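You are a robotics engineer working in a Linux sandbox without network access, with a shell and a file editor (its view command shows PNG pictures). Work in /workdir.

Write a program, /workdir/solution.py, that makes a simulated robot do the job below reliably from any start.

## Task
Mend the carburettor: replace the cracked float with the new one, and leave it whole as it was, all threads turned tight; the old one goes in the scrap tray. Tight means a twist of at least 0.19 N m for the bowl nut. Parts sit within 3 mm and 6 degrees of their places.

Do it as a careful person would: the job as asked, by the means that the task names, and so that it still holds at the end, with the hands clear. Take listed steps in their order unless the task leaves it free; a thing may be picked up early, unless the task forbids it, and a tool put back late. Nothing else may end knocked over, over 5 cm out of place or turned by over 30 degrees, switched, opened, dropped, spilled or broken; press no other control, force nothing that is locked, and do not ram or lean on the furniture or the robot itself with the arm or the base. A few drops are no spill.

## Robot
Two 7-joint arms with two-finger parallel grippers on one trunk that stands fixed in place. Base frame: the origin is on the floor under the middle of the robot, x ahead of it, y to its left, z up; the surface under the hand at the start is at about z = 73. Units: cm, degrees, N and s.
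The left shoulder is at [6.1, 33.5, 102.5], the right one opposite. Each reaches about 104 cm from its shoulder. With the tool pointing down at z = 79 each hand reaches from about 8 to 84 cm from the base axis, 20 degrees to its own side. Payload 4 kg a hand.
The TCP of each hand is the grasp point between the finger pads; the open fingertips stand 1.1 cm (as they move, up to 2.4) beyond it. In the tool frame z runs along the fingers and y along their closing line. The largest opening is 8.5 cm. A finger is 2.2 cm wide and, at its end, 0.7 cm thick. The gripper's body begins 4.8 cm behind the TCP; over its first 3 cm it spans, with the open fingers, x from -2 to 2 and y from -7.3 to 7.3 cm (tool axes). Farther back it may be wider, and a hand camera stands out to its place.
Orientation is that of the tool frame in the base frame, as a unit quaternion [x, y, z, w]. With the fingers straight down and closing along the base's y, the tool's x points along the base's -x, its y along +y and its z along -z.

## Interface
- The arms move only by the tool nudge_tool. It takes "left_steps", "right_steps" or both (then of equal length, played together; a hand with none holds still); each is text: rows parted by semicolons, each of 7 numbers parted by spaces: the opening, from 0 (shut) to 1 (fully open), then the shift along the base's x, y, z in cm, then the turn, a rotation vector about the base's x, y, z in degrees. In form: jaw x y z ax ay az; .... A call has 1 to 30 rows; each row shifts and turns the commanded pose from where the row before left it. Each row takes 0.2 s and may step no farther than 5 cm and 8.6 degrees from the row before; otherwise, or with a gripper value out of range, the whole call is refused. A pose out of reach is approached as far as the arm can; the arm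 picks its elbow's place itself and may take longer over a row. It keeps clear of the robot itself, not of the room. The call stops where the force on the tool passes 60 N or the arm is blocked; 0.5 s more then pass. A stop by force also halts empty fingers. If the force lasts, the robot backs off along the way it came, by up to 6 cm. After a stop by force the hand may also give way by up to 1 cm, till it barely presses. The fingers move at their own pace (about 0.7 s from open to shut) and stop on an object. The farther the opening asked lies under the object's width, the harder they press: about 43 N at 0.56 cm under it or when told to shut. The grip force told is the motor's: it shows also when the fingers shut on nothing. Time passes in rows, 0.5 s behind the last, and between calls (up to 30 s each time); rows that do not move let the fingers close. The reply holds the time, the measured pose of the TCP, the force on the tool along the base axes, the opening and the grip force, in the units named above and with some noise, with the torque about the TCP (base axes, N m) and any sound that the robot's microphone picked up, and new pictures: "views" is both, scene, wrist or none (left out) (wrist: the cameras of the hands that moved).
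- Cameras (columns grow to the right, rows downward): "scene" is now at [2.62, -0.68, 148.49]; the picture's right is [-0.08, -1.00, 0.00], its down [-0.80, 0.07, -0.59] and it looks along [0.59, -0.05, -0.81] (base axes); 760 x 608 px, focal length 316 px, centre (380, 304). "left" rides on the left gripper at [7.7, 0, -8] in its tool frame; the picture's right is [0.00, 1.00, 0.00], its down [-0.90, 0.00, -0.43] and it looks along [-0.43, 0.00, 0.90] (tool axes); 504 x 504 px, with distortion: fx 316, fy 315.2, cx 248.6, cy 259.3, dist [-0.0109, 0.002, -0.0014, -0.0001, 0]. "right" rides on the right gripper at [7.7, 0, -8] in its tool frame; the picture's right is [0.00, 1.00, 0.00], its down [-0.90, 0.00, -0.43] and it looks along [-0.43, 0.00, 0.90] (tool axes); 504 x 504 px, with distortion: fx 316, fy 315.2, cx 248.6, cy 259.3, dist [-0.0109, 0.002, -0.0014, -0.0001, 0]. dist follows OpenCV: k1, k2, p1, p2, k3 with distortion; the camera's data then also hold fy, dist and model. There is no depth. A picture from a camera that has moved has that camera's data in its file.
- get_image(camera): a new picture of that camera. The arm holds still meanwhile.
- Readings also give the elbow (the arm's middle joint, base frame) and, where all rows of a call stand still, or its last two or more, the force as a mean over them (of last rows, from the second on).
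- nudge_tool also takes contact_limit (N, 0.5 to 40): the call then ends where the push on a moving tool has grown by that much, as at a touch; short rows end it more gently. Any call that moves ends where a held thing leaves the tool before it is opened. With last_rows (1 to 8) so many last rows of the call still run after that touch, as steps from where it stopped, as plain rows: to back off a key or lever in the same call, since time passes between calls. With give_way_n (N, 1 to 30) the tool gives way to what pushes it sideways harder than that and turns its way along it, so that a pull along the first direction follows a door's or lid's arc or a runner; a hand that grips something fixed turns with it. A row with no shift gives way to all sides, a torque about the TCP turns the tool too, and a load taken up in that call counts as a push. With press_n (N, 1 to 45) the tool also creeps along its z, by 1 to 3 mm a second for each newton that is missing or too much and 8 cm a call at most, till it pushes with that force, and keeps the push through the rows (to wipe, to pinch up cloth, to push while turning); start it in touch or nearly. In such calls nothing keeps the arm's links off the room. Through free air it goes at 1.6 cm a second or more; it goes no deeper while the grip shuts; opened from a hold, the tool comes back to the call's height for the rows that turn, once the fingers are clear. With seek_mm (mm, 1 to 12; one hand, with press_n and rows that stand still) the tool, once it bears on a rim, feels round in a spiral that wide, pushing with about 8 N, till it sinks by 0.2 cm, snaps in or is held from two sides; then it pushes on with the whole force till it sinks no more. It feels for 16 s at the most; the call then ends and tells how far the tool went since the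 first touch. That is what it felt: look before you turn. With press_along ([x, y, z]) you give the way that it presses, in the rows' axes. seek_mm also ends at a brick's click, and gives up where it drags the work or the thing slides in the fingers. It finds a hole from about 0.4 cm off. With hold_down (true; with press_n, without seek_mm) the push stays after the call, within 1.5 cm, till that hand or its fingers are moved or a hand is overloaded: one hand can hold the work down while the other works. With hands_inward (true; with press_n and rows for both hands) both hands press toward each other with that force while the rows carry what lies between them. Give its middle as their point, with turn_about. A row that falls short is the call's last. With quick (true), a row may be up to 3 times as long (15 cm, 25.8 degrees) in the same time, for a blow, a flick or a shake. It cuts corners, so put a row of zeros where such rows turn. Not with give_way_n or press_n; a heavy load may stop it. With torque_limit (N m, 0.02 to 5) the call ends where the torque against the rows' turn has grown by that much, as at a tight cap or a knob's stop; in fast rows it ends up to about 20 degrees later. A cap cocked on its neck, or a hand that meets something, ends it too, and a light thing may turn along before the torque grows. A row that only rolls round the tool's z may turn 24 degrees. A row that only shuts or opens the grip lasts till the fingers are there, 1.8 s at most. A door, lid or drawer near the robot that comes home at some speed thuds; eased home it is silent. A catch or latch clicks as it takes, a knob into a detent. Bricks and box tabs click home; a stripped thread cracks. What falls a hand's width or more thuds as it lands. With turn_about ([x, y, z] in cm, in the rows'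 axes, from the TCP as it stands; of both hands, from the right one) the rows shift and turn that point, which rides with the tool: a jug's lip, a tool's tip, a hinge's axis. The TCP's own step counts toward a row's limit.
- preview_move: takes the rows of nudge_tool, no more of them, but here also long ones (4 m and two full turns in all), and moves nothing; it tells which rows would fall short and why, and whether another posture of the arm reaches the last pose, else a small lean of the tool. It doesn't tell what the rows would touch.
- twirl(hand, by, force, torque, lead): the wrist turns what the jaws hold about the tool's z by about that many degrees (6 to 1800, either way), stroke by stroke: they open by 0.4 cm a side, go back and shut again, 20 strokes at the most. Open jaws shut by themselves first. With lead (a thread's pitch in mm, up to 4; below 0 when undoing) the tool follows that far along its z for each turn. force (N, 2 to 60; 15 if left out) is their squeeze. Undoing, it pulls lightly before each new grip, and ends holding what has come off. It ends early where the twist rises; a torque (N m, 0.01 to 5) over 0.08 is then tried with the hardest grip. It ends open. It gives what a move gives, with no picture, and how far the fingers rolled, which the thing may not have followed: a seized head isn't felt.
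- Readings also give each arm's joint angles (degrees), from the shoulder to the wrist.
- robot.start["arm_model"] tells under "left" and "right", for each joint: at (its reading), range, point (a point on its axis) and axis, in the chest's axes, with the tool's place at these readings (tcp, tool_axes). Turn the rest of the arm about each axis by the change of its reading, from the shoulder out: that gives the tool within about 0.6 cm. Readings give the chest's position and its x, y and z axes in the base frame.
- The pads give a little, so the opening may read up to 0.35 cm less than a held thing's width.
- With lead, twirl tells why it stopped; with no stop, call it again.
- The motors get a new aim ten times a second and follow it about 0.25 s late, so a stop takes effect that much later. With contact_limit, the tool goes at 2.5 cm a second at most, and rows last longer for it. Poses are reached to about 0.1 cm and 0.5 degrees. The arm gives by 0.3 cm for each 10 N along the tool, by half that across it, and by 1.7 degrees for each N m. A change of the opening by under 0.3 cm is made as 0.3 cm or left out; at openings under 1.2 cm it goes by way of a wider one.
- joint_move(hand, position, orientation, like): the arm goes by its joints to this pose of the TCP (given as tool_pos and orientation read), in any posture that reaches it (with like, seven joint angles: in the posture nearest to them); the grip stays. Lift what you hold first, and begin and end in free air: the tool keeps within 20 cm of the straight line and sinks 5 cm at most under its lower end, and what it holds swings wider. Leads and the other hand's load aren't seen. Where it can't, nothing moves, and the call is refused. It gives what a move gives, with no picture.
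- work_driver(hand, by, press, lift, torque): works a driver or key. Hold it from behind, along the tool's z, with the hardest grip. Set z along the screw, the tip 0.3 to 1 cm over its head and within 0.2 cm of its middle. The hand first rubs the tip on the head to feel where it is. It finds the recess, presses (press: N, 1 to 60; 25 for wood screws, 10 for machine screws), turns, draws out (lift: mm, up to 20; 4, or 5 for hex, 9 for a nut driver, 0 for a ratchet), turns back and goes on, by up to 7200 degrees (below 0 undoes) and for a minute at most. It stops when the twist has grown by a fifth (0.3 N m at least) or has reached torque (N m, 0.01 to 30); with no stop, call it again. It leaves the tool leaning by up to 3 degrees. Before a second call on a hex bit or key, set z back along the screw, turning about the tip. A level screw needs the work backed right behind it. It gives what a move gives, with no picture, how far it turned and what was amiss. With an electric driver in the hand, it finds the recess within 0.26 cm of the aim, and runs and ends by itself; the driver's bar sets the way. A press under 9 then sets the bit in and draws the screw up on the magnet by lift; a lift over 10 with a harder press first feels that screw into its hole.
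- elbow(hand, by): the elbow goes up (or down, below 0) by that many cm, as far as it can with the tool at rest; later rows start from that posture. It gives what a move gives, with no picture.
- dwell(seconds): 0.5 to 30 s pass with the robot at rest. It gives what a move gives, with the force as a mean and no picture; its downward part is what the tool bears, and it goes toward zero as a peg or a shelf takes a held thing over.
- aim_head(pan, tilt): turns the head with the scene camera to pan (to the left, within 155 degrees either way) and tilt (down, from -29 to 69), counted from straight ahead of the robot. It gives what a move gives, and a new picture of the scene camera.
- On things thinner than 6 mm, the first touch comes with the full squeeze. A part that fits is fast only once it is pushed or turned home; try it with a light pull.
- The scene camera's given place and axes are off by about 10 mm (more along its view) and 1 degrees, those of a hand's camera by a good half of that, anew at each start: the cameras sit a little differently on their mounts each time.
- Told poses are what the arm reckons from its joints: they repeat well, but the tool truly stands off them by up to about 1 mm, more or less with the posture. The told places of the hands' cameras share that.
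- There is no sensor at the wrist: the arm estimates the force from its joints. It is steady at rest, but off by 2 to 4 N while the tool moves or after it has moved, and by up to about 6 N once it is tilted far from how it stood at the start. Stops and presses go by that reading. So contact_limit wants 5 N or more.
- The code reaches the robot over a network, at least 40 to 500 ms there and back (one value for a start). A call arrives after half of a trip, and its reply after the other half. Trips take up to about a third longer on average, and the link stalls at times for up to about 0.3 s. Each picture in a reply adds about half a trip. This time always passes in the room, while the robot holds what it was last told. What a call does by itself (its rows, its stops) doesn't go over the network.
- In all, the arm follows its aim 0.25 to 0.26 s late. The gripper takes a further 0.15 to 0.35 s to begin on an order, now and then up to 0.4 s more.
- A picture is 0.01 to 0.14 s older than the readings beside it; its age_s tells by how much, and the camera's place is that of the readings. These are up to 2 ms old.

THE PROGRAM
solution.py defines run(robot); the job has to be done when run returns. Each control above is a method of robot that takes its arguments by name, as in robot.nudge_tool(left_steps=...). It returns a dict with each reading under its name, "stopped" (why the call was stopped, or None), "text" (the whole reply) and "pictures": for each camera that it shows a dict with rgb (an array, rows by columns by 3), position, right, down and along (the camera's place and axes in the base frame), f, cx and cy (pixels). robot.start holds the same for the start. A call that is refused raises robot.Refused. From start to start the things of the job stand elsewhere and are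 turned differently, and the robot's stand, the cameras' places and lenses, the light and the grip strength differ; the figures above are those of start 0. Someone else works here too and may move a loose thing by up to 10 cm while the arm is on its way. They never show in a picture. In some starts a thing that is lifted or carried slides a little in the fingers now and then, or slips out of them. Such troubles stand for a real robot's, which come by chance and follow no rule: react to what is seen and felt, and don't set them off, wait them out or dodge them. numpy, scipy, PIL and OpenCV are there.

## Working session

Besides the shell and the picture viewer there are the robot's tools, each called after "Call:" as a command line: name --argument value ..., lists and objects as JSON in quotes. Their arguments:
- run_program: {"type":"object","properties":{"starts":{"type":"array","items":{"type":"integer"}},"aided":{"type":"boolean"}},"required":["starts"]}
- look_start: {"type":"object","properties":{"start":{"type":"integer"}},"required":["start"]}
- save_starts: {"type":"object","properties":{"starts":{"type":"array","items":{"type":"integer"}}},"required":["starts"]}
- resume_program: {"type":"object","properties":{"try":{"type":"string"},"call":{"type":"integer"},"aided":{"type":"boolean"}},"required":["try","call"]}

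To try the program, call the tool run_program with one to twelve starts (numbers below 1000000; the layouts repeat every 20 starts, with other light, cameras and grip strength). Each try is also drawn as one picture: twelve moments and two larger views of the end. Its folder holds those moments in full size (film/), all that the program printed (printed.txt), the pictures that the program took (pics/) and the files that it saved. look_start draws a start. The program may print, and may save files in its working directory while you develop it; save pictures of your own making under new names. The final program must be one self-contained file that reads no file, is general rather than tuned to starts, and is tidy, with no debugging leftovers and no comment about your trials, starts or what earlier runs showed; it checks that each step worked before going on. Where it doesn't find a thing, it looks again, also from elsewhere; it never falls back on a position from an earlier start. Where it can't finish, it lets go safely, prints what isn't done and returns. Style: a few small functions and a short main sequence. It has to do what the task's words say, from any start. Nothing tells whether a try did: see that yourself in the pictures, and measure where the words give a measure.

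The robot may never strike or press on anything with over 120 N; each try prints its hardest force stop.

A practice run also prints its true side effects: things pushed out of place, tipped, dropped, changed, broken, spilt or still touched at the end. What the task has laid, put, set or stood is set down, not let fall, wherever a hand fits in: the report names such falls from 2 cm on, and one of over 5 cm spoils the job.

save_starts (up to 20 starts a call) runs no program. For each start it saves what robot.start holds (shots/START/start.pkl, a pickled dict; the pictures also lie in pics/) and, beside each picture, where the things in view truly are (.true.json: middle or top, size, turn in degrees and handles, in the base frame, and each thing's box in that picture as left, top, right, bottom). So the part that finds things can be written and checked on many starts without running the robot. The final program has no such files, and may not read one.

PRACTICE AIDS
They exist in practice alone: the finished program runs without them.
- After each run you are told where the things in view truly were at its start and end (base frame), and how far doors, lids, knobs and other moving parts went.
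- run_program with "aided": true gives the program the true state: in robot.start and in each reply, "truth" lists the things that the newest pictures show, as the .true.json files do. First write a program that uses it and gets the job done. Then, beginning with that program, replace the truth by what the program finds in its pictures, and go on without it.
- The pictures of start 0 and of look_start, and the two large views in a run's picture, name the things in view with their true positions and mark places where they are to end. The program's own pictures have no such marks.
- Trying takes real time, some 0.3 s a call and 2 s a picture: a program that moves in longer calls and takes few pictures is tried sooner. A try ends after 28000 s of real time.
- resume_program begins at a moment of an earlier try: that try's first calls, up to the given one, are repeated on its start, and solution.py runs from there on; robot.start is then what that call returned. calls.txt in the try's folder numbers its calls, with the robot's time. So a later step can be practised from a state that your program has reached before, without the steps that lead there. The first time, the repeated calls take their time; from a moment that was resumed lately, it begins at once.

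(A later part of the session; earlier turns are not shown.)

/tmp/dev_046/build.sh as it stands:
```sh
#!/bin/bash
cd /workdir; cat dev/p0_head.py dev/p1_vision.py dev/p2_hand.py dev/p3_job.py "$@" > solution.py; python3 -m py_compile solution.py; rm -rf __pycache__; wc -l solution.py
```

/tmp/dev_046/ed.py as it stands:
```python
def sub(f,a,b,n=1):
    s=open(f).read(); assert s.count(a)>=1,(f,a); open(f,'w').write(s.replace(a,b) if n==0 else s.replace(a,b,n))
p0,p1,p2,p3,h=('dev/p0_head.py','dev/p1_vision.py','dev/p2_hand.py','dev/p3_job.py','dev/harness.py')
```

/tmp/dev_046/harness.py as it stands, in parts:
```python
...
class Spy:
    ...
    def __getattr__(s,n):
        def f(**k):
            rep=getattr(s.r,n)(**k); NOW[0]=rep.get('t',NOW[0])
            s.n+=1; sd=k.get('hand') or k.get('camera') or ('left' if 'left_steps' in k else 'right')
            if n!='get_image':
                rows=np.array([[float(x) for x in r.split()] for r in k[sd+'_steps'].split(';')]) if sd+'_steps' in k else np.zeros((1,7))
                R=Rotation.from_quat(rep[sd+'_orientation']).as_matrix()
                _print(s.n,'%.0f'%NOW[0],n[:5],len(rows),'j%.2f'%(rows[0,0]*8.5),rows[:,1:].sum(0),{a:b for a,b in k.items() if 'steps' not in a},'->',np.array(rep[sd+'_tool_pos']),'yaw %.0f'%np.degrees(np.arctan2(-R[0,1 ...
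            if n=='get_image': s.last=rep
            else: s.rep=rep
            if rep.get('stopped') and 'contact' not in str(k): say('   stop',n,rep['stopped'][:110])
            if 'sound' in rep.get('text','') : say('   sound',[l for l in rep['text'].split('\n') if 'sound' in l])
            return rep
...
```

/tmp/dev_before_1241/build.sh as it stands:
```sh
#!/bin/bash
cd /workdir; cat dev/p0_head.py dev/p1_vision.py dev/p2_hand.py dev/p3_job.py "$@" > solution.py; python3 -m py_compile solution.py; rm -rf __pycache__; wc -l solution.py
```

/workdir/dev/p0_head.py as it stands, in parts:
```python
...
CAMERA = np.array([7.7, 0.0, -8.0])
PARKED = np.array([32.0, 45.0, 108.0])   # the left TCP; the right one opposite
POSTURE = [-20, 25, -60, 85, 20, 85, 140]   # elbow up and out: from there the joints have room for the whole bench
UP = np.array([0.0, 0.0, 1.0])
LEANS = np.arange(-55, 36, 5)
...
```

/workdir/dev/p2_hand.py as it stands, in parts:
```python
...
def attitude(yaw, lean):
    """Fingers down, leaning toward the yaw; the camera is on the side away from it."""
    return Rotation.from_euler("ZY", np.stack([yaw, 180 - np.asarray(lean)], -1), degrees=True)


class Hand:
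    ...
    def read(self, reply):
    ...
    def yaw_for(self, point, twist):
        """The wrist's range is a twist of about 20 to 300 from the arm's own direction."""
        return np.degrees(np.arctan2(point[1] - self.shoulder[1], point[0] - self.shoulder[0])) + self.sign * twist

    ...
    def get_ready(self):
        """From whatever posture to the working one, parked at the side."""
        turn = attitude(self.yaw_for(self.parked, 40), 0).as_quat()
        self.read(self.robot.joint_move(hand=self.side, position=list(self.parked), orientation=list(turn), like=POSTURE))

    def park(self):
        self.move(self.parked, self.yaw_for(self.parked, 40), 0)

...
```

Call:
run_program --starts '[2505,6212,6616,7071,7076,7034,7000]' --aided true

```text
start 2505: the program ran to its end; ended at 14 s after 2 calls; force stops 0; side effects: none; picture: runs/059_start2505/film.png
truly, at the start (base frame, cm): new float middle [43.6, 3.0, 74.0], turned -165.0 degrees; float bowl middle [59.2, 5.0, 80.7], turned -90.0 degrees; bowl nut middle [59.2, 5.0, 83.6], turned -90.0 degrees; scrap tray top [71.2, 17.0, 73.4], turned -90.0 degrees; flange nut middle [57.9, 31.0, 74.8], turned -90.0 degrees; stem seal middle [57.9, 35.5, 74.8], turned -90.0 degrees; outer valve spring middle [63.6, 35.0, 75.9], turned -90.0 degrees; spring seat middle [57.9, 40.3, 75.2], turned -90.0 degrees; inner valve spring middle [63.6, 40.3, 75.9], turned -90.0 degrees; rocker carrier middle [69.5, 33.2, 75.1], turned -90.0 degrees; variator boss middle [56.7, -16.0, 74.9], turned -90.0 degrees; spring retainer middle [69.7, 40.7, 74.8], turned -90.0 degrees; scrap tray middle [71.2, 17.0, 74.2], turned -90.0 degrees; lapped cylinder head middle [64.1, 51.6, 80.6],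 turned -90.0 degrees; plate slide middle [62.2, -15.9, 73.8], turned -90.0 degrees; parts board middle [63.9, 51.5, 74.2], turned -90.0 degrees
truly, at the end (base frame, cm): new float middle [43.6, 3.0, 74.0], turned -165.0 degrees; float bowl middle [59.2, 5.0, 80.7], turned -90.0 degrees; bowl nut middle [59.2, 5.0, 83.6], turned -90.0 degrees; scrap tray top [71.2, 17.0, 73.4], turned -90.0 degrees; roller weight middle [56.7, -44.5, 74.7], turned -90.0 degrees; roller weight middle [56.7, -49.0, 74.7], turned -90.0 degrees; roller weight middle [56.7, -40.0, 74.7], turned -90.0 degrees; spring seat middle [57.9, 40.3, 75.2], turned -90.0 degrees; stem seal middle [57.9, 35.5, 74.8], turned -90.0 degrees; roller holder middle [59.2, -44.5, 73.5], turned -90.0 degrees; flange nut middle [57.9, 31.0, 74.8], turned -90.0 degrees; roller weight middle [61.7, -44.5, 74.7], turned -90.0 degrees; roller weight middle [61.7, -49.0, 74.7], turned -90.0 degrees; roller weight middle [61.7, -40.0, 74.7], turned -90.0 degrees; lapped cylinder head middle [64.1, 51.6, 80.6], turned -90.0 degrees
right 4.4 [-57.9, -2.8, -30.5, 102.5, -1.6, 79.8, 143.9] [ 32.03 -44.98 108.05] -64 None
left 13.8 [-51.0, -2.8, -24.5, 102.7, -1.0, 79.7, 143.0] [ 32.05  44.99 107.98] 64 None

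start 6212: the program ran to its end; ended at 13 s after 2 calls; force stops 0; side effects: none; picture: runs/059_start6212/film.png
truly, at the start (base frame, cm): new float middle [59.0, -15.8, 74.0], turned 1.0 degrees; float bowl middle [54.2, -5.0, 80.7], turned -90.0 degrees; bowl nut middle [54.2, -5.0, 83.6], turned -90.0 degrees; scrap tray top [44.7, -15.4, 73.4], turned -66.0 degrees; variator boss middle [51.7, -26.0, 74.9], turned -90.0 degrees; plate slide middle [57.2, -25.8, 73.8], turned -90.0 degrees; roller weight middle [51.7, -50.0, 74.7], turned -90.0 degrees; flange nut middle [52.9, 21.0, 74.8], turned -90.0 degrees; scrap tray middle [44.7, -15.4, 74.2], turned -66.0 degrees; roller weight middle [56.7, -50.0, 74.7], turned -90.0 degrees; plate slide middle [61.7, -25.8, 73.8], turned -90.0 degrees; stem seal middle [52.9, 25.5, 74.8], turned -90.0 degrees; roller weight middle [51.7, -54.5, 74.7], turned -90.0 degrees; outer valve spring middle [58.6, 25.0, 75.9], turned -90.0 degrees; roller weight middle [56.7, -54.5, 74.7], turned -90.0 degrees; spring seat middle [52.9, 30.3, 75.2], turned -90.0 degrees
truly, at the end (base frame, cm): new float middle [59.0, -15.8, 74.0], turned 1.0 degrees; float bowl middle [54.2, -5.0, 80.7], turned -90.0 degrees; bowl nut middle [54.2, -5.0, 83.6], turned -90.0 degrees; scrap tray top [44.7, -15.4, 73.4], turned -66.0 degrees; roller weight middle [51.7, -50.0, 74.7], turned -90.0 degrees; spring seat middle [52.9, 52.7, 75.2], turned -90.0 degrees; roller weight middle [51.7, -54.5, 74.7], turned -90.0 degrees; roller weight middle [51.7, -59.0, 74.7], turned -90.0 degrees; lapped cylinder head middle [59.0, 41.6, 80.6], turned -90.0 degrees; spring seat middle [52.9, 30.3, 75.2], turned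 -90.0 degrees; roller weight middle [56.7, -50.0, 74.7], turned -90.0 degrees; roller holder middle [54.2, -54.5, 73.5], turned -90.0 degrees; inner valve spring middle [58.6, 52.7, 75.9], turned -90.0 degrees; roller weight middle [56.7, -54.5, 74.7], turned -90.0 degrees; variator boss middle [51.7, -26.0, 74.9], turned -90.0 degrees; stem seal middle [52.9, 25.5, 74.8], turned -90.0 degrees
right 8.7 [-57.3, -2.7, -30.5, 102.4, -1.2, 79.9, 143.4] [ 32.03 -44.99 108.  ] -64 None
left 13.1 [-59.8, -3.0, -32.4, 102.6, -1.6, 79.7, 144.0] [ 31.96  45.03 107.99] 64 None

start 6616: the program ran to its end; ended at 20 s after 2 calls; force stops 0; side effects: none; picture: runs/059_start6616/film.png
truly, at the start (base frame, cm): new float middle [72.6, 6.6, 74.0], turned -139.0 degrees; float bowl middle [59.2, 10.0, 80.7], turned -90.0 degrees; bowl nut middle [59.2, 10.0, 83.6], turned -90.0 degrees; scrap tray top [71.2, 22.0, 73.4], turned -90.0 degrees; stem seal middle [57.9, 40.5, 74.8], turned -90.0 degrees; flange nut middle [57.9, 36.0, 74.8], turned -90.0 degrees; spring seat middle [57.9, 45.3, 75.2], turned -90.0 degrees; outer valve spring middle [63.6, 40.0, 75.9], turned -90.0 degrees; inner valve spring middle [63.6, 45.3, 75.9], turned -90.0 degrees; rocker carrier middle [69.5, 38.2, 75.1], turned -90.0 degrees; lapped cylinder head middle [64.1, 56.6, 80.6], turned -90.0 degrees; variator boss middle [56.7, -11.0, 74.9], turned -90.0 degrees; spring retainer middle [69.7, 45.7, 74.8], turned -90.0 degrees; parts board middle [63.9, 56.5, 74.2], turned -90.0 degrees; plate slide middle [62.2, -10.9, 73.8], turned -90.0 degrees; plate slide middle [66.7, -10.9, 73.8], turned -90.0 degrees
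truly, at the end (base frame, cm): new float middle [72.6, 6.6, 74.0], turned -139.0 degrees; float bowl middle [59.2, 10.0, 80.7], turned -90.0 degrees; bowl nut middle [59.2, 10.0, 83.6], turned -90.0 degrees; scrap tray top [71.2, 22.0, 73.4], turned -90.0 degrees; roller weight middle [56.7, -44.0, 74.7], turned -90.0 degrees; roller weight middle [56.7, -39.5, 74.7], turned -90.0 degrees; spring seat middle [57.9, 45.3, 75.2], turned -90.0 degrees; stem seal middle [57.9, 40.5, 74.8], turned -90.0 degrees; roller weight middle [56.7, -35.0, 74.7], turned -90.0 degrees; flange nut middle [57.9, 36.0, 74.8], turned -90.0 degrees; roller holder middle [59.2, -39.5, 73.5], turned -90.0 degrees; roller weight middle [61.7, -44.0, 74.7], turned -90.0 degrees; roller weight middle [61.7, -39.5, 74.7], turned -90.0 degrees
right 4.2 [-58.2, -3.0, -30.9, 102.6, -1.5, 79.8, 144.0] [ 31.94 -45.   108.03] -64 None
left 19.8 [-53.4, -2.8, -26.4, 102.6, -1.4, 79.9, 143.1] [ 31.94  45.01 108.02] 64 None

start 7071: the program ran to its end; ended at 20 s after 2 calls; force stops 0; side effects: none; picture: runs/059_start7071/film.png
truly, at the start (base frame, cm): new float middle [60.9, 17.8, 74.0], turned 13.0 degrees; float bowl middle [64.2, 5.0, 80.7], turned -90.0 degrees; bowl nut middle [64.2, 5.0, 83.6], turned -90.0 degrees; scrap tray top [76.2, 17.0, 73.4], turned -90.0 degrees; variator boss middle [61.7, -16.0, 74.9], turned -90.0 degrees; plate slide middle [67.2, -15.9, 73.8], turned -90.0 degrees; plate slide middle [71.7, -15.9, 73.8], turned -90.0 degrees; stem seal middle [62.9, 35.5, 74.8], turned -90.0 degrees; flange nut middle [62.9, 31.0, 74.8], turned -90.0 degrees; spring seat middle [62.9, 40.3, 75.2], turned -90.0 degrees; plate slide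 middle [76.2, -15.9, 73.8], turned -90.0 degrees; outer valve spring middle [68.6, 35.0, 75.9], turned -90.0 degrees; inner valve spring middle [68.6, 40.3, 75.9], turned -90.0 degrees
truly, at the end (base frame, cm): new float middle [60.9, 17.8, 74.0], turned 13.0 degrees; float bowl middle [64.2, 5.0, 80.7], turned -90.0 degrees; bowl nut middle [64.2, 5.0, 83.6], turned -90.0 degrees; scrap tray top [76.2, 17.0, 73.4], turned -90.0 degrees; roller weight middle [61.7, -44.5, 74.7], turned -90.0 degrees; roller weight middle [61.7, -49.0, 74.7], turned -90.0 degrees; roller weight middle [61.7, -40.0, 74.7], turned -90.0 degrees
right 4.1 [-58.0, -2.8, -30.5, 102.6, -1.7, 79.9, 144.1] [ 31.97 -45.   108.  ] -64 None
left 20.2 [-55.7, -2.7, -28.6, 102.5, -1.5, 79.9, 143.5] [ 32.01  44.99 108.01] 64 None

start 7076: the program ran to its end; ended at 14 s after 2 calls; force stops 0; side effects: none; picture: runs/059_start7076/film.png
truly, at the start (base frame, cm): new float middle [72.6, 6.6, 74.0], turned -139.0 degrees; float bowl middle [59.2, 10.0, 80.7], turned -90.0 degrees; bowl nut middle [59.2, 10.0, 83.6], turned -90.0 degrees; scrap tray top [71.2, 22.0, 73.4], turned -90.0 degrees; variator boss middle [56.7, -11.0, 74.9], turned -90.0 degrees; plate slide middle [62.2, -10.8, 73.8], turned -90.0 degrees; flange nut middle [57.9, 36.0, 74.8], turned -90.0 degrees
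truly, at the end (base frame, cm): new float middle [72.6, 6.6, 74.0], turned -139.0 degrees; float bowl middle [59.2, 10.0, 80.7], turned -90.0 degrees; bowl nut middle [59.2, 10.0, 83.6], turned -90.0 degrees; scrap tray top [71.2, 22.0, 73.4], turned -90.0 degrees; roller weight middle [56.7, -44.0, 74.7], turned -90.0 degrees; roller weight middle [56.7, -39.5, 74.7], turned -90.0 degrees; spring seat middle [57.9, 45.3, 75.2], turned -90.0 degrees; stem seal middle [57.9, 40.5, 74.8], turned -90.0 degrees; roller weight middle [56.7, -35.0, 74.7], turned -90.0 degrees; flange nut middle [57.9, 36.0, 74.8], turned -90.0 degrees; roller holder middle [59.2, -39.5, 73.5], turned -90.0 degrees; roller weight middle [61.7, -44.0, 74.7], turned -90.0 degrees; roller weight middle [61.7, -39.5, 74.7], turned -90.0 degrees
right 5.2 [-53.2, -3.0, -26.2, 102.7, -1.4, 79.8, 143.4] [ 31.97 -45.03 108.04] -64 None
left 14.2 [-50.4, -2.9, -23.9, 102.8, -1.0, 79.7, 142.9] [ 31.97  45.   107.98] 64 None

start 7034: the program ran to its end; ended at 13 s after 2 calls; force stops 0; side effects: none; picture: runs/059_start7034/film.png
truly, at the start (base frame, cm): new float middle [54.8, -6.3, 74.0], turned 131.0 degrees; float bowl middle [59.2, 5.0, 80.7], turned -90.0 degrees; bowl nut middle [59.2, 5.0, 83.6], turned -90.0 degrees; scrap tray top [71.2, 17.0, 73.4], turned -90.0 degrees; variator boss middle [56.7, -16.0, 74.9], turned -90.0 degrees; flange nut middle [57.9, 31.0, 74.8], turned -90.0 degrees; plate slide middle [62.2, -15.8, 73.8], turned -90.0 degrees; stem seal middle [57.9, 35.5, 74.8], turned -90.0 degrees; outer valve spring middle [63.6, 35.0, 75.9], turned -90.0 degrees; plate slide middle [66.7, -15.8, 73.8], turned -90.0 degrees; spring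 seat middle [57.9, 40.3, 75.2], turned -90.0 degrees; roller weight middle [56.7, -40.0, 74.7], turned -90.0 degrees; inner valve spring middle [63.6, 40.3, 75.9], turned -90.0 degrees; roller weight middle [61.7, -40.0, 74.7], turned -90.0 degrees; plate slide middle [71.2, -15.8, 73.8], turned -90.0 degrees; rocker carrier middle [69.5, 33.2, 75.1], turned -90.0 degrees
truly, at the end (base frame, cm): new float middle [54.8, -6.3, 74.0], turned 131.0 degrees; float bowl middle [59.2, 5.0, 80.7], turned -90.0 degrees; bowl nut middle [59.2, 5.0, 83.6], turned -90.0 degrees; scrap tray top [71.2, 17.0, 73.4], turned -90.0 degrees; roller weight middle [56.7, -44.5, 74.7], turned -90.0 degrees; roller weight middle [56.7, -49.0, 74.7], turned -90.0 degrees; roller weight middle [56.7, -40.0, 74.7], turned -90.0 degrees; spring seat middle [57.9, 40.3, 75.2], turned -90.0 degrees; stem seal middle [57.9, 35.5, 74.8], turned -90.0 degrees; roller holder middle [59.2, -44.5, 73.5], turned -90.0 degrees; flange nut middle [57.9, 31.0, 74.8], turned -90.0 degrees; roller weight middle [61.7, -44.5, 74.7], turned -90.0 degrees; roller weight middle [61.7, -49.0, 74.7], turned -90.0 degrees; roller weight middle [61.7, -40.0, 74.7], turned -90.0 degrees; lapped cylinder head middle [64.0, 51.6, 80.6], turned -90.0 degrees
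right 2.8 [-55.9, -2.8, -28.9, 102.6, -1.4, 79.8, 143.1] [ 31.97 -44.98 108.02] -64 None
left 12.6 [-53.5, -2.7, -26.6, 102.6, -1.2, 79.8, 143.0] [ 32.01  45.02 107.97] 64 None

start 7000: the program ran to its end; ended at 6 s after 2 calls; force stops 0; side effects: none; picture: runs/059_start7000/film.png
truly, at the start (base frame, cm): new float middle [70.4, -9.2, 74.0], turned 51.0 degrees; float bowl middle [59.2, -5.0, 80.7], turned -90.0 degrees; bowl nut middle [59.2, -5.0, 83.6], turned -90.0 degrees; scrap tray top [71.2, 7.0, 73.4], turned -90.0 degrees; variator boss middle [56.7, -26.0, 74.9], turned -90.0 degrees; plate slide middle [62.2, -25.8, 73.8], turned -90.0 degrees; flange nut middle [57.9, 21.0, 74.8], turned -90.0 degrees; stem seal middle [57.9, 25.5, 74.8], turned -90.0 degrees; plate slide middle [66.7, -25.8, 73.8], turned -90.0 degrees; spring seat middle [57.9, 30.3, 75.2], turned -90.0 degrees; outer valve spring middle [63.6, 25.0, 75.9], turned -90.0 degrees; plate slide middle [71.2, -25.8, 73.8], turned -90.0 degrees; inner valve spring middle [63.6, 30.3, 75.9], turned -90.0 degrees; roller weight middle [56.7, -50.0, 74.7], turned -90.0 degrees; roller weight middle [61.7, -50.0, 74.7], turned -90.0 degrees; rocker carrier middle [69.5, 23.2, 75.1], turned -90.0 degrees
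truly, at the end (base frame, cm): new float middle [70.4, -9.2, 74.0], turned 51.0 degrees; float bowl middle [59.2, -5.0, 80.7], turned -90.0 degrees; bowl nut middle [59.2, -5.0, 83.6], turned -90.0 degrees; scrap tray top [71.2, 7.0, 73.4], turned -90.0 degrees; roller weight middle [56.7, -50.0, 74.7], turned -90.0 degrees; roller weight middle [56.7, -54.5, 74.7], turned -90.0 degrees; spring seat middle [57.9, 52.7, 75.2], turned -90.0 degrees; roller weight middle [56.7, -59.0, 74.7], turned -90.0 degrees; spring seat middle [57.9, 30.3, 75.2], turned -90.0 degrees; lapped cylinder head middle [64.0, 41.6, 80.6], turned -90.0 degrees; roller weight middle [61.7, -50.0, 74.7], turned -90.0 degrees
right 2.5 [-60.9, -3.0, -33.4, 102.6, -1.6, 79.6, 143.9] [ 32.   -45.01 107.99] -64 None
left 6.1 [-59.6, -2.8, -32.2, 102.5, -1.5, 79.9, 143.6] [ 31.96  45.03 108.01] 64 None
```

```bash
cd /workdir; cp dev/final_v1.py solution.py
```

```text
(no output)
```

```bash
cd /workdir; python3 - <<'EOF'
exec(open('dev/ed.py').read())
sub(p0,'PARKED = np.array([32.0, 45.0, 108.0])   # the left TCP; the right one opposite\nPOSTURE = [-20, 25, -60, 85, 20, 85, 140]   # elbow up and out: from there the joints have room for the whole bench\n',
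 'PARKED = np.array([45.0, 52.0, 106.0])     # the left TCP; the right one opposite\nPOSTURE = [-50, 25, -50, 85, 20, 85, 140]  # elbow up and out, so that the joints have room for the whole bench\n')
sub(p2,'''        """From whatever posture to the working one, parked at the side."""
        turn = attitude(self.yaw_for(self.parked, 40), 0).as_quat()
        self.read(self.robot.joint_move(hand=self.side, position=list(self.parked), orientation=list(turn), like=POSTURE))
''','''        """Park in the working posture, whichever the arm is in."""
        turn = attitude(self.yaw_for(self.parked, 40), 0).as_quat()
        try:
            self.read(self.robot.joint_move(hand=self.side, position=self.parked.tolist(), orientation=turn.tolist(),
                                            like=POSTURE))
        except self.robot.Refused:
            self.park()
''')
sub(h,"'q7',rep[sd+'_joint angles'][-1]","'q',rep[sd+'_joint angles']")
EOF
dev/build.sh dev/harness.py; python3 /tmp/inner.py 051 2>&1 | tail -3; cat /tmp/inner.py
```

```text
881 solution.py
import json,glob,sys,cv2,numpy as np
B={0:(59.2,-5),1:(59.2,5),2:(59.2,-10),3:(59.2,-5),4:(54.2,-10),5:(59.2,5),6:(59.2,-5),7:(59.2,-5),8:(54.2,5),9:(59.2,-5),10:(64.2,5),11:(64.2,5),12:(54.2,-5),13:(54.2,-10),14:(59.2,5),15:(54.2,0),16:(59.2,10),17:(59.2,0),18:(59.2,-10),19:(59.2,5)}
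rows=[[],[],[]]
def crop(f,p,r):
    c=json.load(open(f[:-3]+'json')); d=np.array(p)-c['position']; x,y,z=(d@np.array(c[k]) for k in('right','down','along'))
    if z<3: return None
    u,v=c['cx']+c['f']*x/z,c['cy']+c['f']*y/z; s=c['f']*r/z
    im=cv2.imread(f)
    if not(s<u<im.shape[1]-s and s*.6<v<im.shape[0]-s): return None
    k=65/s; return cv2.warpAffine(im,np.array([[k,0,65-k*u],[0,k,65-k*v]]),(130,130),flags=cv2.INTER_CUBIC)
for d in sorted(glob.glob(f'runs/{sys.argv[1]}_*')):
    n=int(d.split('start')[1]); x,y=B[n%20]; F=sorted((f for f in glob.glob(d+'/pics/*.png') if 'scene' not in f),key=lambda f:int(f.split('/')[-1].split('_')[0]))
    got=None
    for f in F[::-1]:
        c=crop(f,(x,y,81.2),4)
        if c is None: continue
        m=c[30:100,30:100].astype(float)+6; yellow=(np.log(m[...,0]/m[...,1])<-.35)&(m[...,2]>m[...,1])
        if yellow.mean()>.42: got=c; break
    last=next(c for c in (crop(f,(x,y,81.5),5) for f in F[::-1][3:]) if c is not None)
    for r,c in zip(rows,(got,last,cv2.resize(cv2.imread(F[-2])[130:430,100:400],(130,130)))):
        c=np.zeros((130,130,3),'uint8') if c is None else ((c/255.)**.75*255).astype('uint8'); cv2.putText(c,str(n),(2,12),0,.4,(255,0,255),1); r.append(c)
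cv2.imwrite('/tmp/m.png',np.vstack([np.hstack(r) for r in rows]))
```

Call:
run_program --starts '[2505,6212,6616,7071,7076,7034,7011,2606]' --aided true

```text
start 2505: the program ran to its end; ended at 1107 s after 464 calls; force stops 0; side effects: none; picture: runs/060_start2505/film.png
truly, at the start (base frame, cm): new float middle [43.6, 3.0, 74.0], turned -165.0 degrees; float bowl middle [59.2, 5.0, 80.7], turned -90.0 degrees; bowl nut middle [59.2, 5.0, 83.6], turned -90.0 degrees; scrap tray top [71.2, 17.0, 73.4], turned -90.0 degrees; flange nut middle [57.9, 31.0, 74.8], turned -90.0 degrees; stem seal middle [57.9, 35.5, 74.8], turned -90.0 degrees; outer valve spring middle [63.6, 35.0, 75.9], turned -90.0 degrees; spring seat middle [57.9, 40.3, 75.2], turned -90.0 degrees; inner valve spring middle [63.6, 40.3, 75.9], turned -90.0 degrees; rocker carrier middle [69.5, 33.2, 75.1], turned -90.0 degrees; variator boss middle [56.7, -16.0, 74.9], turned -90.0 degrees; spring retainer middle [69.7, 40.7, 74.8], turned -90.0 degrees; scrap tray middle [71.2, 17.0, 74.2], turned -90.0 degrees; lapped cylinder head middle [64.1, 51.6, 80.6], turned -90.0 degrees; plate slide middle [62.2, -15.9, 73.8], turned -90.0 degrees; parts board middle [63.9, 51.5, 74.2], turned -90.0 degrees
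truly, at the end (base frame, cm): float bowl middle [59.2, 4.9, 80.7], turned -50.0 degrees; bowl nut middle [59.2, 5.0, 83.6], turned -114.0 degrees; cracked float middle [71.1, 16.9, 74.4], turned -66.0 degrees; scrap tray top [71.2, 17.0, 73.4], turned -90.0 degrees; roller weight middle [56.7, -49.0, 74.7], turned -90.0 degrees; roller weight middle [56.7, -44.5, 74.7], turned -90.0 degrees; lapped cylinder head middle [64.1, 51.6, 80.6], turned -90.0 degrees; spring seat middle [57.9, 62.7, 75.2], turned -90.0 degrees; spring seat middle [57.9, 40.3, 75.2], turned -90.0 degrees; roller weight middle [56.7, -40.0, 74.7], turned -90.0 degrees; roller weight middle [61.7, -49.0, 74.7], turned -90.0 degrees; roller weight middle [61.7, -44.5, 74.7], turned -90.0 degrees; roller holder middle [59.2, -44.5, 73.5], turned -90.0 degrees; inner valve spring middle [63.6, 62.7, 75.9], turned -90.0 degrees; inner valve spring middle [63.6, 40.3, 75.9], turned -90.0 degrees; roller weight middle [61.7, -40.0, 74.7], turned -90.0 degrees
The carburettor is mended.

start 6212: the program ran to its end; ended at 1296 s after 479 calls; force stops 0; side effects: none; picture: runs/060_start6212/film.png
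truly, at the start (base frame, cm): new float middle [59.0, -15.8, 74.0], turned 1.0 degrees; float bowl middle [54.2, -5.0, 80.7], turned -90.0 degrees; bowl nut middle [54.2, -5.0, 83.6], turned -90.0 degrees; scrap tray top [44.7, -15.4, 73.4], turned -66.0 degrees; variator boss middle [51.7, -26.0, 74.9], turned -90.0 degrees; plate slide middle [57.2, -25.8, 73.8], turned -90.0 degrees; roller weight middle [51.7, -50.0, 74.7], turned -90.0 degrees; flange nut middle [52.9, 21.0, 74.8], turned -90.0 degrees; scrap tray middle [44.7, -15.4, 74.2], turned -66.0 degrees; roller weight middle [56.7, -50.0, 74.7], turned -90.0 degrees; plate slide middle [61.7, -25.8, 73.8], turned -90.0 degrees; stem seal middle [52.9, 25.5, 74.8], turned -90.0 degrees; roller weight middle [51.7, -54.5, 74.7], turned -90.0 degrees; outer valve spring middle [58.6, 25.0, 75.9], turned -90.0 degrees; roller weight middle [56.7, -54.5, 74.7], turned -90.0 degrees; spring seat middle [52.9, 30.3, 75.2], turned -90.0 degrees
truly, at the end (base frame, cm): new float middle [54.1, -5.0, 80.1], turned 13.0 degrees; float bowl middle [54.2, -4.9, 80.7], turned -161.0 degrees; bowl nut middle [54.2, -5.0, 83.6], turned -109.0 degrees; cracked float middle [44.7, -15.4, 74.4], turned -86.0 degrees; scrap tray top [44.7, -15.4, 73.4], turned -66.0 degrees; spring seat middle [52.9, 52.7, 75.2], turned -90.0 degrees; roller weight middle [51.7, -50.0, 74.7], turned -90.0 degrees; roller weight middle [51.7, -54.5, 74.7], turned -90.0 degrees; roller weight middle [51.7, -59.0, 74.7], turned -90.0 degrees; inner valve spring middle [58.6, 52.7, 75.9], turned -90.0 degrees; roller weight middle [56.7, -50.0, 74.7], turned -90.0 degrees; roller weight middle [56.7, -54.5, 74.7], turned -90.0 degrees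; lapped cylinder head middle [59.0, 41.6, 80.6], turned -90.0 degrees; roller holder middle [54.2, -54.5, 73.5], turned -90.0 degrees; roller weight middle [56.7, -59.0, 74.7], turned -90.0 degrees; spring retainer middle [64.7, 52.3, 74.8], turned -90.0 degrees
bowl nut: it slipped out of the fingers
bowl nut: it slipped out of the fingers
The carburettor is mended.

start 6616: the program ran to its end; ended at 1144 s after 472 calls; force stops 0; side effects: none; picture: runs/060_start6616/film.png
truly, at the start (base frame, cm): new float middle [72.6, 6.6, 74.0], turned -139.0 degrees; float bowl middle [59.2, 10.0, 80.7], turned -90.0 degrees; bowl nut middle [59.2, 10.0, 83.6], turned -90.0 degrees; scrap tray top [71.2, 22.0, 73.4], turned -90.0 degrees; stem seal middle [57.9, 40.5, 74.8], turned -90.0 degrees; flange nut middle [57.9, 36.0, 74.8], turned -90.0 degrees; spring seat middle [57.9, 45.3, 75.2], turned -90.0 degrees; outer valve spring middle [63.6, 40.0, 75.9], turned -90.0 degrees; inner valve spring middle [63.6, 45.3, 75.9], turned -90.0 degrees; rocker carrier middle [69.5, 38.2, 75.1], turned -90.0 degrees; lapped cylinder head middle [64.1, 56.6, 80.6], turned -90.0 degrees; variator boss middle [56.7, -11.0, 74.9], turned -90.0 degrees; spring retainer middle [69.7, 45.7, 74.8], turned -90.0 degrees; parts board middle [63.9, 56.5, 74.2], turned -90.0 degrees; plate slide middle [62.2, -10.9, 73.8], turned -90.0 degrees; plate slide middle [66.7, -10.9, 73.8], turned -90.0 degrees
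truly, at the end (base frame, cm): float bowl middle [59.2, 10.1, 80.7], turned -76.0 degrees; bowl nut middle [59.2, 10.0, 83.6], turned -133.0 degrees; cracked float middle [71.4, 22.1, 74.4], turned -67.0 degrees; scrap tray top [71.2, 22.0, 73.4], turned -90.0 degrees; spring seat middle [57.9, 45.3, 75.2], turned -90.0 degrees; roller weight middle [56.7, -44.0, 74.7], turned -90.0 degrees; lapped cylinder head middle [64.1, 56.6, 80.6], turned -90.0 degrees; roller weight middle [56.7, -39.5, 74.7], turned -90.0 degrees; inner valve spring middle [63.6, 45.3, 75.9], turned -90.0 degrees; roller weight middle [61.7, -44.0, 74.7], turned -90.0 degrees; spring seat middle [57.9, 67.7, 75.2], turned -90.0 degrees; outer valve spring middle [63.6, 40.0, 75.9], turned -90.0 degrees; flange nut middle [57.9, 36.0, 74.8], turned -90.0 degrees; roller weight middle [56.7, -35.0, 74.7], turned -90.0 degrees; roller weight middle [61.7, -39.5, 74.7], turned -90.0 degrees; roller holder middle [59.2, -39.5, 73.5], turned -90.0 degrees
float bowl: it slipped out of the fingers
bowl nut: it is no longer there
The carburettor is mended.

start 7071: the program ran to its end; ended at 1155 s after 453 calls; force stops 0; side effects: none; picture: runs/060_start7071/film.png
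truly, at the start (base frame, cm): new float middle [60.9, 17.8, 74.0], turned 13.0 degrees; float bowl middle [64.2, 5.0, 80.7], turned -90.0 degrees; bowl nut middle [64.2, 5.0, 83.6], turned -90.0 degrees; scrap tray top [76.2, 17.0, 73.4], turned -90.0 degrees; variator boss middle [61.7, -16.0, 74.9], turned -90.0 degrees; plate slide middle [67.2, -15.9, 73.8], turned -90.0 degrees; plate slide middle [71.7, -15.9, 73.8], turned -90.0 degrees; stem seal middle [62.9, 35.5, 74.8], turned -90.0 degrees; flange nut middle [62.9, 31.0, 74.8], turned -90.0 degrees; spring seat middle [62.9, 40.3, 75.2], turned -90.0 degrees; plate slide middle [76.2, -15.9, 73.8], turned -90.0 degrees; outer valve spring middle [68.6, 35.0, 75.9], turned -90.0 degrees; inner valve spring middle [68.6, 40.3, 75.9], turned -90.0 degrees
truly, at the end (base frame, cm): float bowl middle [64.2, 5.1, 80.7], turned -91.0 degrees; bowl nut middle [64.2, 5.0, 83.6], turned -109.0 degrees; cracked float middle [76.4, 17.2, 74.4], turned -106.0 degrees; scrap tray top [76.2, 17.0, 73.4], turned -90.0 degrees; roller weight middle [61.7, -49.0, 74.7], turned -90.0 degrees; roller weight middle [61.7, -44.5, 74.7], turned -90.0 degrees; spring seat middle [62.9, 62.7, 75.2], turned -90.0 degrees; roller weight middle [61.7, -40.0, 74.7], turned -90.0 degrees; spring seat middle [62.9, 40.3, 75.2], turned -90.0 degrees; lapped cylinder head middle [69.1, 51.6, 80.6], turned -90.0 degrees; roller weight middle [66.7, -49.0, 74.7], turned -90.0 degrees; roller holder middle [64.2, -44.5, 73.5], turned -90.0 degrees; roller weight middle [66.7, -44.5, 74.7], turned -90.0 degrees; stem seal middle [62.9, 35.5, 74.8], turned -90.0 degrees; inner valve spring middle [68.6, 62.7, 75.9], turned -90.0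 degrees; roller weight middle [66.7, -40.0, 74.7], turned -90.0 degrees
The carburettor is mended.

start 7076: the program ran to its end; ended at 1102 s after 453 calls; force stops 0; side effects: none; picture: runs/060_start7076/film.png
truly, at the start (base frame, cm): new float middle [72.6, 6.6, 74.0], turned -139.0 degrees; float bowl middle [59.2, 10.0, 80.7], turned -90.0 degrees; bowl nut middle [59.2, 10.0, 83.6], turned -90.0 degrees; scrap tray top [71.2, 22.0, 73.4], turned -90.0 degrees; variator boss middle [56.7, -11.0, 74.9], turned -90.0 degrees; plate slide middle [62.2, -10.8, 73.8], turned -90.0 degrees; flange nut middle [57.9, 36.0, 74.8], turned -90.0 degrees
truly, at the end (base frame, cm): float bowl middle [59.2, 9.9, 80.7], turned -69.0 degrees; bowl nut middle [59.2, 10.0, 83.6], turned -106.0 degrees; cracked float middle [71.2, 22.1, 74.4], turned -66.0 degrees; scrap tray top [71.2, 22.0, 73.4], turned -90.0 degrees; spring seat middle [57.9, 45.3, 75.2], turned -90.0 degrees; roller weight middle [56.7, -44.0, 74.7], turned -90.0 degrees; lapped cylinder head middle [64.0, 56.6, 80.6], turned -90.0 degrees; roller weight middle [56.7, -39.5, 74.7], turned -90.0 degrees; inner valve spring middle [63.6, 45.3, 75.9], turned -90.0 degrees; roller weight middle [61.7, -44.0, 74.7], turned -90.0 degrees; spring seat middle [57.9, 67.7, 75.2], turned -90.0 degrees; outer valve spring middle [63.6, 40.0, 75.9], turned -90.0 degrees; flange nut middle [57.9, 36.0, 74.8], turned -90.0 degrees; roller weight middle [56.7, -35.0, 74.7], turned -90.0 degrees; roller weight middle [61.7, -39.5, 74.7], turned -90.0 degrees; roller holder middle [59.2, -39.5, 73.5], turned -90.0 degrees
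The carburettor is mended.

start 7034: the program ran to its end; ended at 1321 s after 473 calls; force stops 0; side effects: none; picture: runs/060_start7034/film.png
truly, at the start (base frame, cm): new float middle [54.8, -6.3, 74.0], turned 131.0 degrees; float bowl middle [59.2, 5.0, 80.7], turned -90.0 degrees; bowl nut middle [59.2, 5.0, 83.6], turned -90.0 degrees; scrap tray top [71.2, 17.0, 73.4], turned -90.0 degrees; variator boss middle [56.7, -16.0, 74.9], turned -90.0 degrees; flange nut middle [57.9, 31.0, 74.8], turned -90.0 degrees; plate slide middle [62.2, -15.8, 73.8], turned -90.0 degrees; stem seal middle [57.9, 35.5, 74.8], turned -90.0 degrees; outer valve spring middle [63.6, 35.0, 75.9], turned -90.0 degrees; plate slide middle [66.7, -15.8, 73.8], turned -90.0 degrees; spring seat middle [57.9, 40.3, 75.2], turned -90.0 degrees; roller weight middle [56.7, -40.0, 74.7], turned -90.0 degrees; inner valve spring middle [63.6, 40.3, 75.9], turned -90.0 degrees; roller weight middle [61.7, -40.0, 74.7], turned -90.0 degrees; plate slide middle [71.2, -15.8, 73.8], turned -90.0 degrees; rocker carrier middle [69.5, 33.2, 75.1], turned -90.0 degrees
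truly, at the end (base frame, cm): float bowl middle [59.1, 5.0, 80.7], turned -38.0 degrees; bowl nut middle [59.2, 5.0, 83.6], turned -141.0 degrees; cracked float middle [71.3, 16.8, 74.4], turned -96.0 degrees; scrap tray top [71.2, 17.0, 73.4], turned -90.0 degrees; roller weight middle [56.7, -49.0, 74.7], turned -90.0 degrees; roller weight middle [56.7, -44.5, 74.7], turned -90.0 degrees; lapped cylinder head middle [64.0, 51.6, 80.6], turned -90.0 degrees; spring seat middle [57.9, 62.7, 75.2], turned -90.0 degrees; spring seat middle [57.9, 40.3, 75.2], turned -90.0 degrees; roller weight middle [56.7, -40.0, 74.7], turned -90.0 degrees; roller weight middle [61.7, -49.0, 74.7], turned -90.0 degrees; roller weight middle [61.7, -44.5, 74.7], turned -90.0 degrees; roller holder middle [59.2, -44.5, 73.5], turned -90.0 degrees; inner valve spring middle [63.6, 62.7, 75.9], turned -90.0 degrees; inner valve spring middle [63.6, 40.3, 75.9], turned -90.0 degrees; stem seal middle [57.9, 35.5, 74.8], turned -90.0 degrees
float bowl: it is no longer there
The carburettor is mended.

start 7011: the program ran to its end; ended at 1085 s after 451 calls; force stops 0; side effects: none; picture: runs/060_start7011/film.png
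truly, at the start (base frame, cm): new float middle [60.9, 17.8, 74.0], turned 13.0 degrees; float bowl middle [64.2, 5.0, 80.7], turned -90.0 degrees; bowl nut middle [64.2, 5.0, 83.6], turned -90.0 degrees; scrap tray top [76.2, 17.0, 73.4], turned -90.0 degrees; stem seal middle [62.9, 35.5, 74.8], turned -90.0 degrees; spring seat middle [62.9, 40.3, 75.2], turned -90.0 degrees; flange nut middle [62.9, 31.0, 74.8], turned -90.0 degrees; variator boss middle [61.7, -16.0, 74.9], turned -90.0 degrees; outer valve spring middle [68.6, 35.0, 75.9], turned -90.0 degrees; inner valve spring middle [68.6, 40.3, 75.9], turned -90.0 degrees; lapped cylinder head middle [69.0, 51.6, 80.6], turned -90.0 degrees; plate slide middle [67.2, -15.8, 73.8], turned -90.0 degrees; rocker carrier middle [74.5, 33.2, 75.1], turned -90.0 degrees; spring retainer middle [74.7, 40.7, 74.8], turned -90.0 degrees; parts board middle [68.9, 51.5, 74.2], turned -90.0 degrees; plate slide middle [71.7, -15.8, 73.8], turned -90.0 degrees
truly, at the end (base frame, cm): float bowl middle [64.2, 5.0, 80.7], turned -89.0 degrees; bowl nut middle [64.2, 5.0, 83.6], turned -131.0 degrees; cracked float middle [76.1, 17.3, 74.4], turned -109.0 degrees; scrap tray top [76.2, 17.0, 73.4], turned -90.0 degrees; roller weight middle [61.7, -49.0, 74.7], turned -90.0 degrees; roller weight middle [61.7, -44.5, 74.7], turned -90.0 degrees; spring seat middle [62.9, 62.7, 75.2], turned -90.0 degrees; roller weight middle [61.7, -40.0, 74.7], turned -90.0 degrees; spring seat middle [62.9, 40.3, 75.2], turned -90.0 degrees; lapped cylinder head middle [69.0, 51.6, 80.6], turned -90.0 degrees; roller weight middle [66.7, -49.0, 74.7], turned -90.0 degrees; roller holder middle [64.2, -44.5, 73.5], turned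 -90.0 degrees; roller weight middle [66.7, -44.5, 74.7], turned -90.0 degrees; stem seal middle [62.9, 35.5, 74.8], turned -90.0 degrees; inner valve spring middle [68.6, 62.7, 75.9], turned -90.0 degrees; roller weight middle [66.7, -40.0, 74.7], turned -90.0 degrees
The carburettor is mended.

start 2606: the program ran to its end; ended at 1275 s after 463 calls; force stops 0; side effects: none; picture: runs/060_start2606/film.png
truly, at the start (base frame, cm): new float middle [45.7, -10.7, 74.0], turned -58.0 degrees; float bowl middle [59.2, -5.0, 80.7], turned -90.0 degrees; bowl nut middle [59.2, -5.0, 83.6], turned -90.0 degrees; scrap tray top [71.2, 7.0, 73.4], turned -90.0 degrees; flange nut middle [57.9, 21.0, 74.8], turned -90.0 degrees; stem seal middle [57.9, 25.5, 74.8], turned -90.0 degrees; variator boss middle [56.7, -26.0, 74.9], turned -90.0 degrees; outer valve spring middle [63.6, 25.0, 75.9], turned -90.0 degrees; spring seat middle [57.9, 30.3, 75.2], turned -90.0 degrees; inner valve spring middle [63.6, 30.3, 75.9], turned -90.0 degrees; plate slide middle [62.2, -25.9, 73.8], turned -90.0 degrees
truly, at the end (base frame, cm): new float middle [59.2, -5.0, 80.1], turned -59.0 degrees; float bowl middle [59.2, -4.9, 80.7], turned -30.0 degrees; bowl nut middle [59.2, -5.0, 83.6], turned -115.0 degrees; cracked float middle [71.0, 7.0, 74.4], turned -92.0 degrees; scrap tray top [71.2, 7.0, 73.4], turned -90.0 degrees; roller weight middle [56.7, -50.0, 74.7], turned -90.0 degrees; spring seat middle [57.9, 52.7, 75.2], turned -90.0 degrees; roller weight middle [56.7, -54.5, 74.7], turned -90.0 degrees; roller weight middle [56.7, -59.0, 74.7], turned -90.0 degrees; inner valve spring middle [63.6, 52.7, 75.9], turned -90.0 degrees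; roller weight middle [61.7, -50.0, 74.7], turned -90.0 degrees; roller weight middle [61.7, -54.5, 74.7], turned -90.0 degrees; roller holder middle [59.2, -54.5, 73.5], turned -90.0 degrees; roller weight middle [61.7, -59.0, 74.7], turned -90.0 degrees; lapped cylinder head middle [64.1, 41.6, 80.6], turned -90.0 degrees; parts board middle [63.9, 41.5, 74.2], turned -90.0 degrees
The carburettor is mended.
```

```bash
cd /workdir; cp dev/final_v1.py solution.py; ls runs | tail -8
```

```text
060_start2505
060_start2606
060_start6212
060_start6616
060_start7011
060_start7034
060_start7071
060_start7076
```

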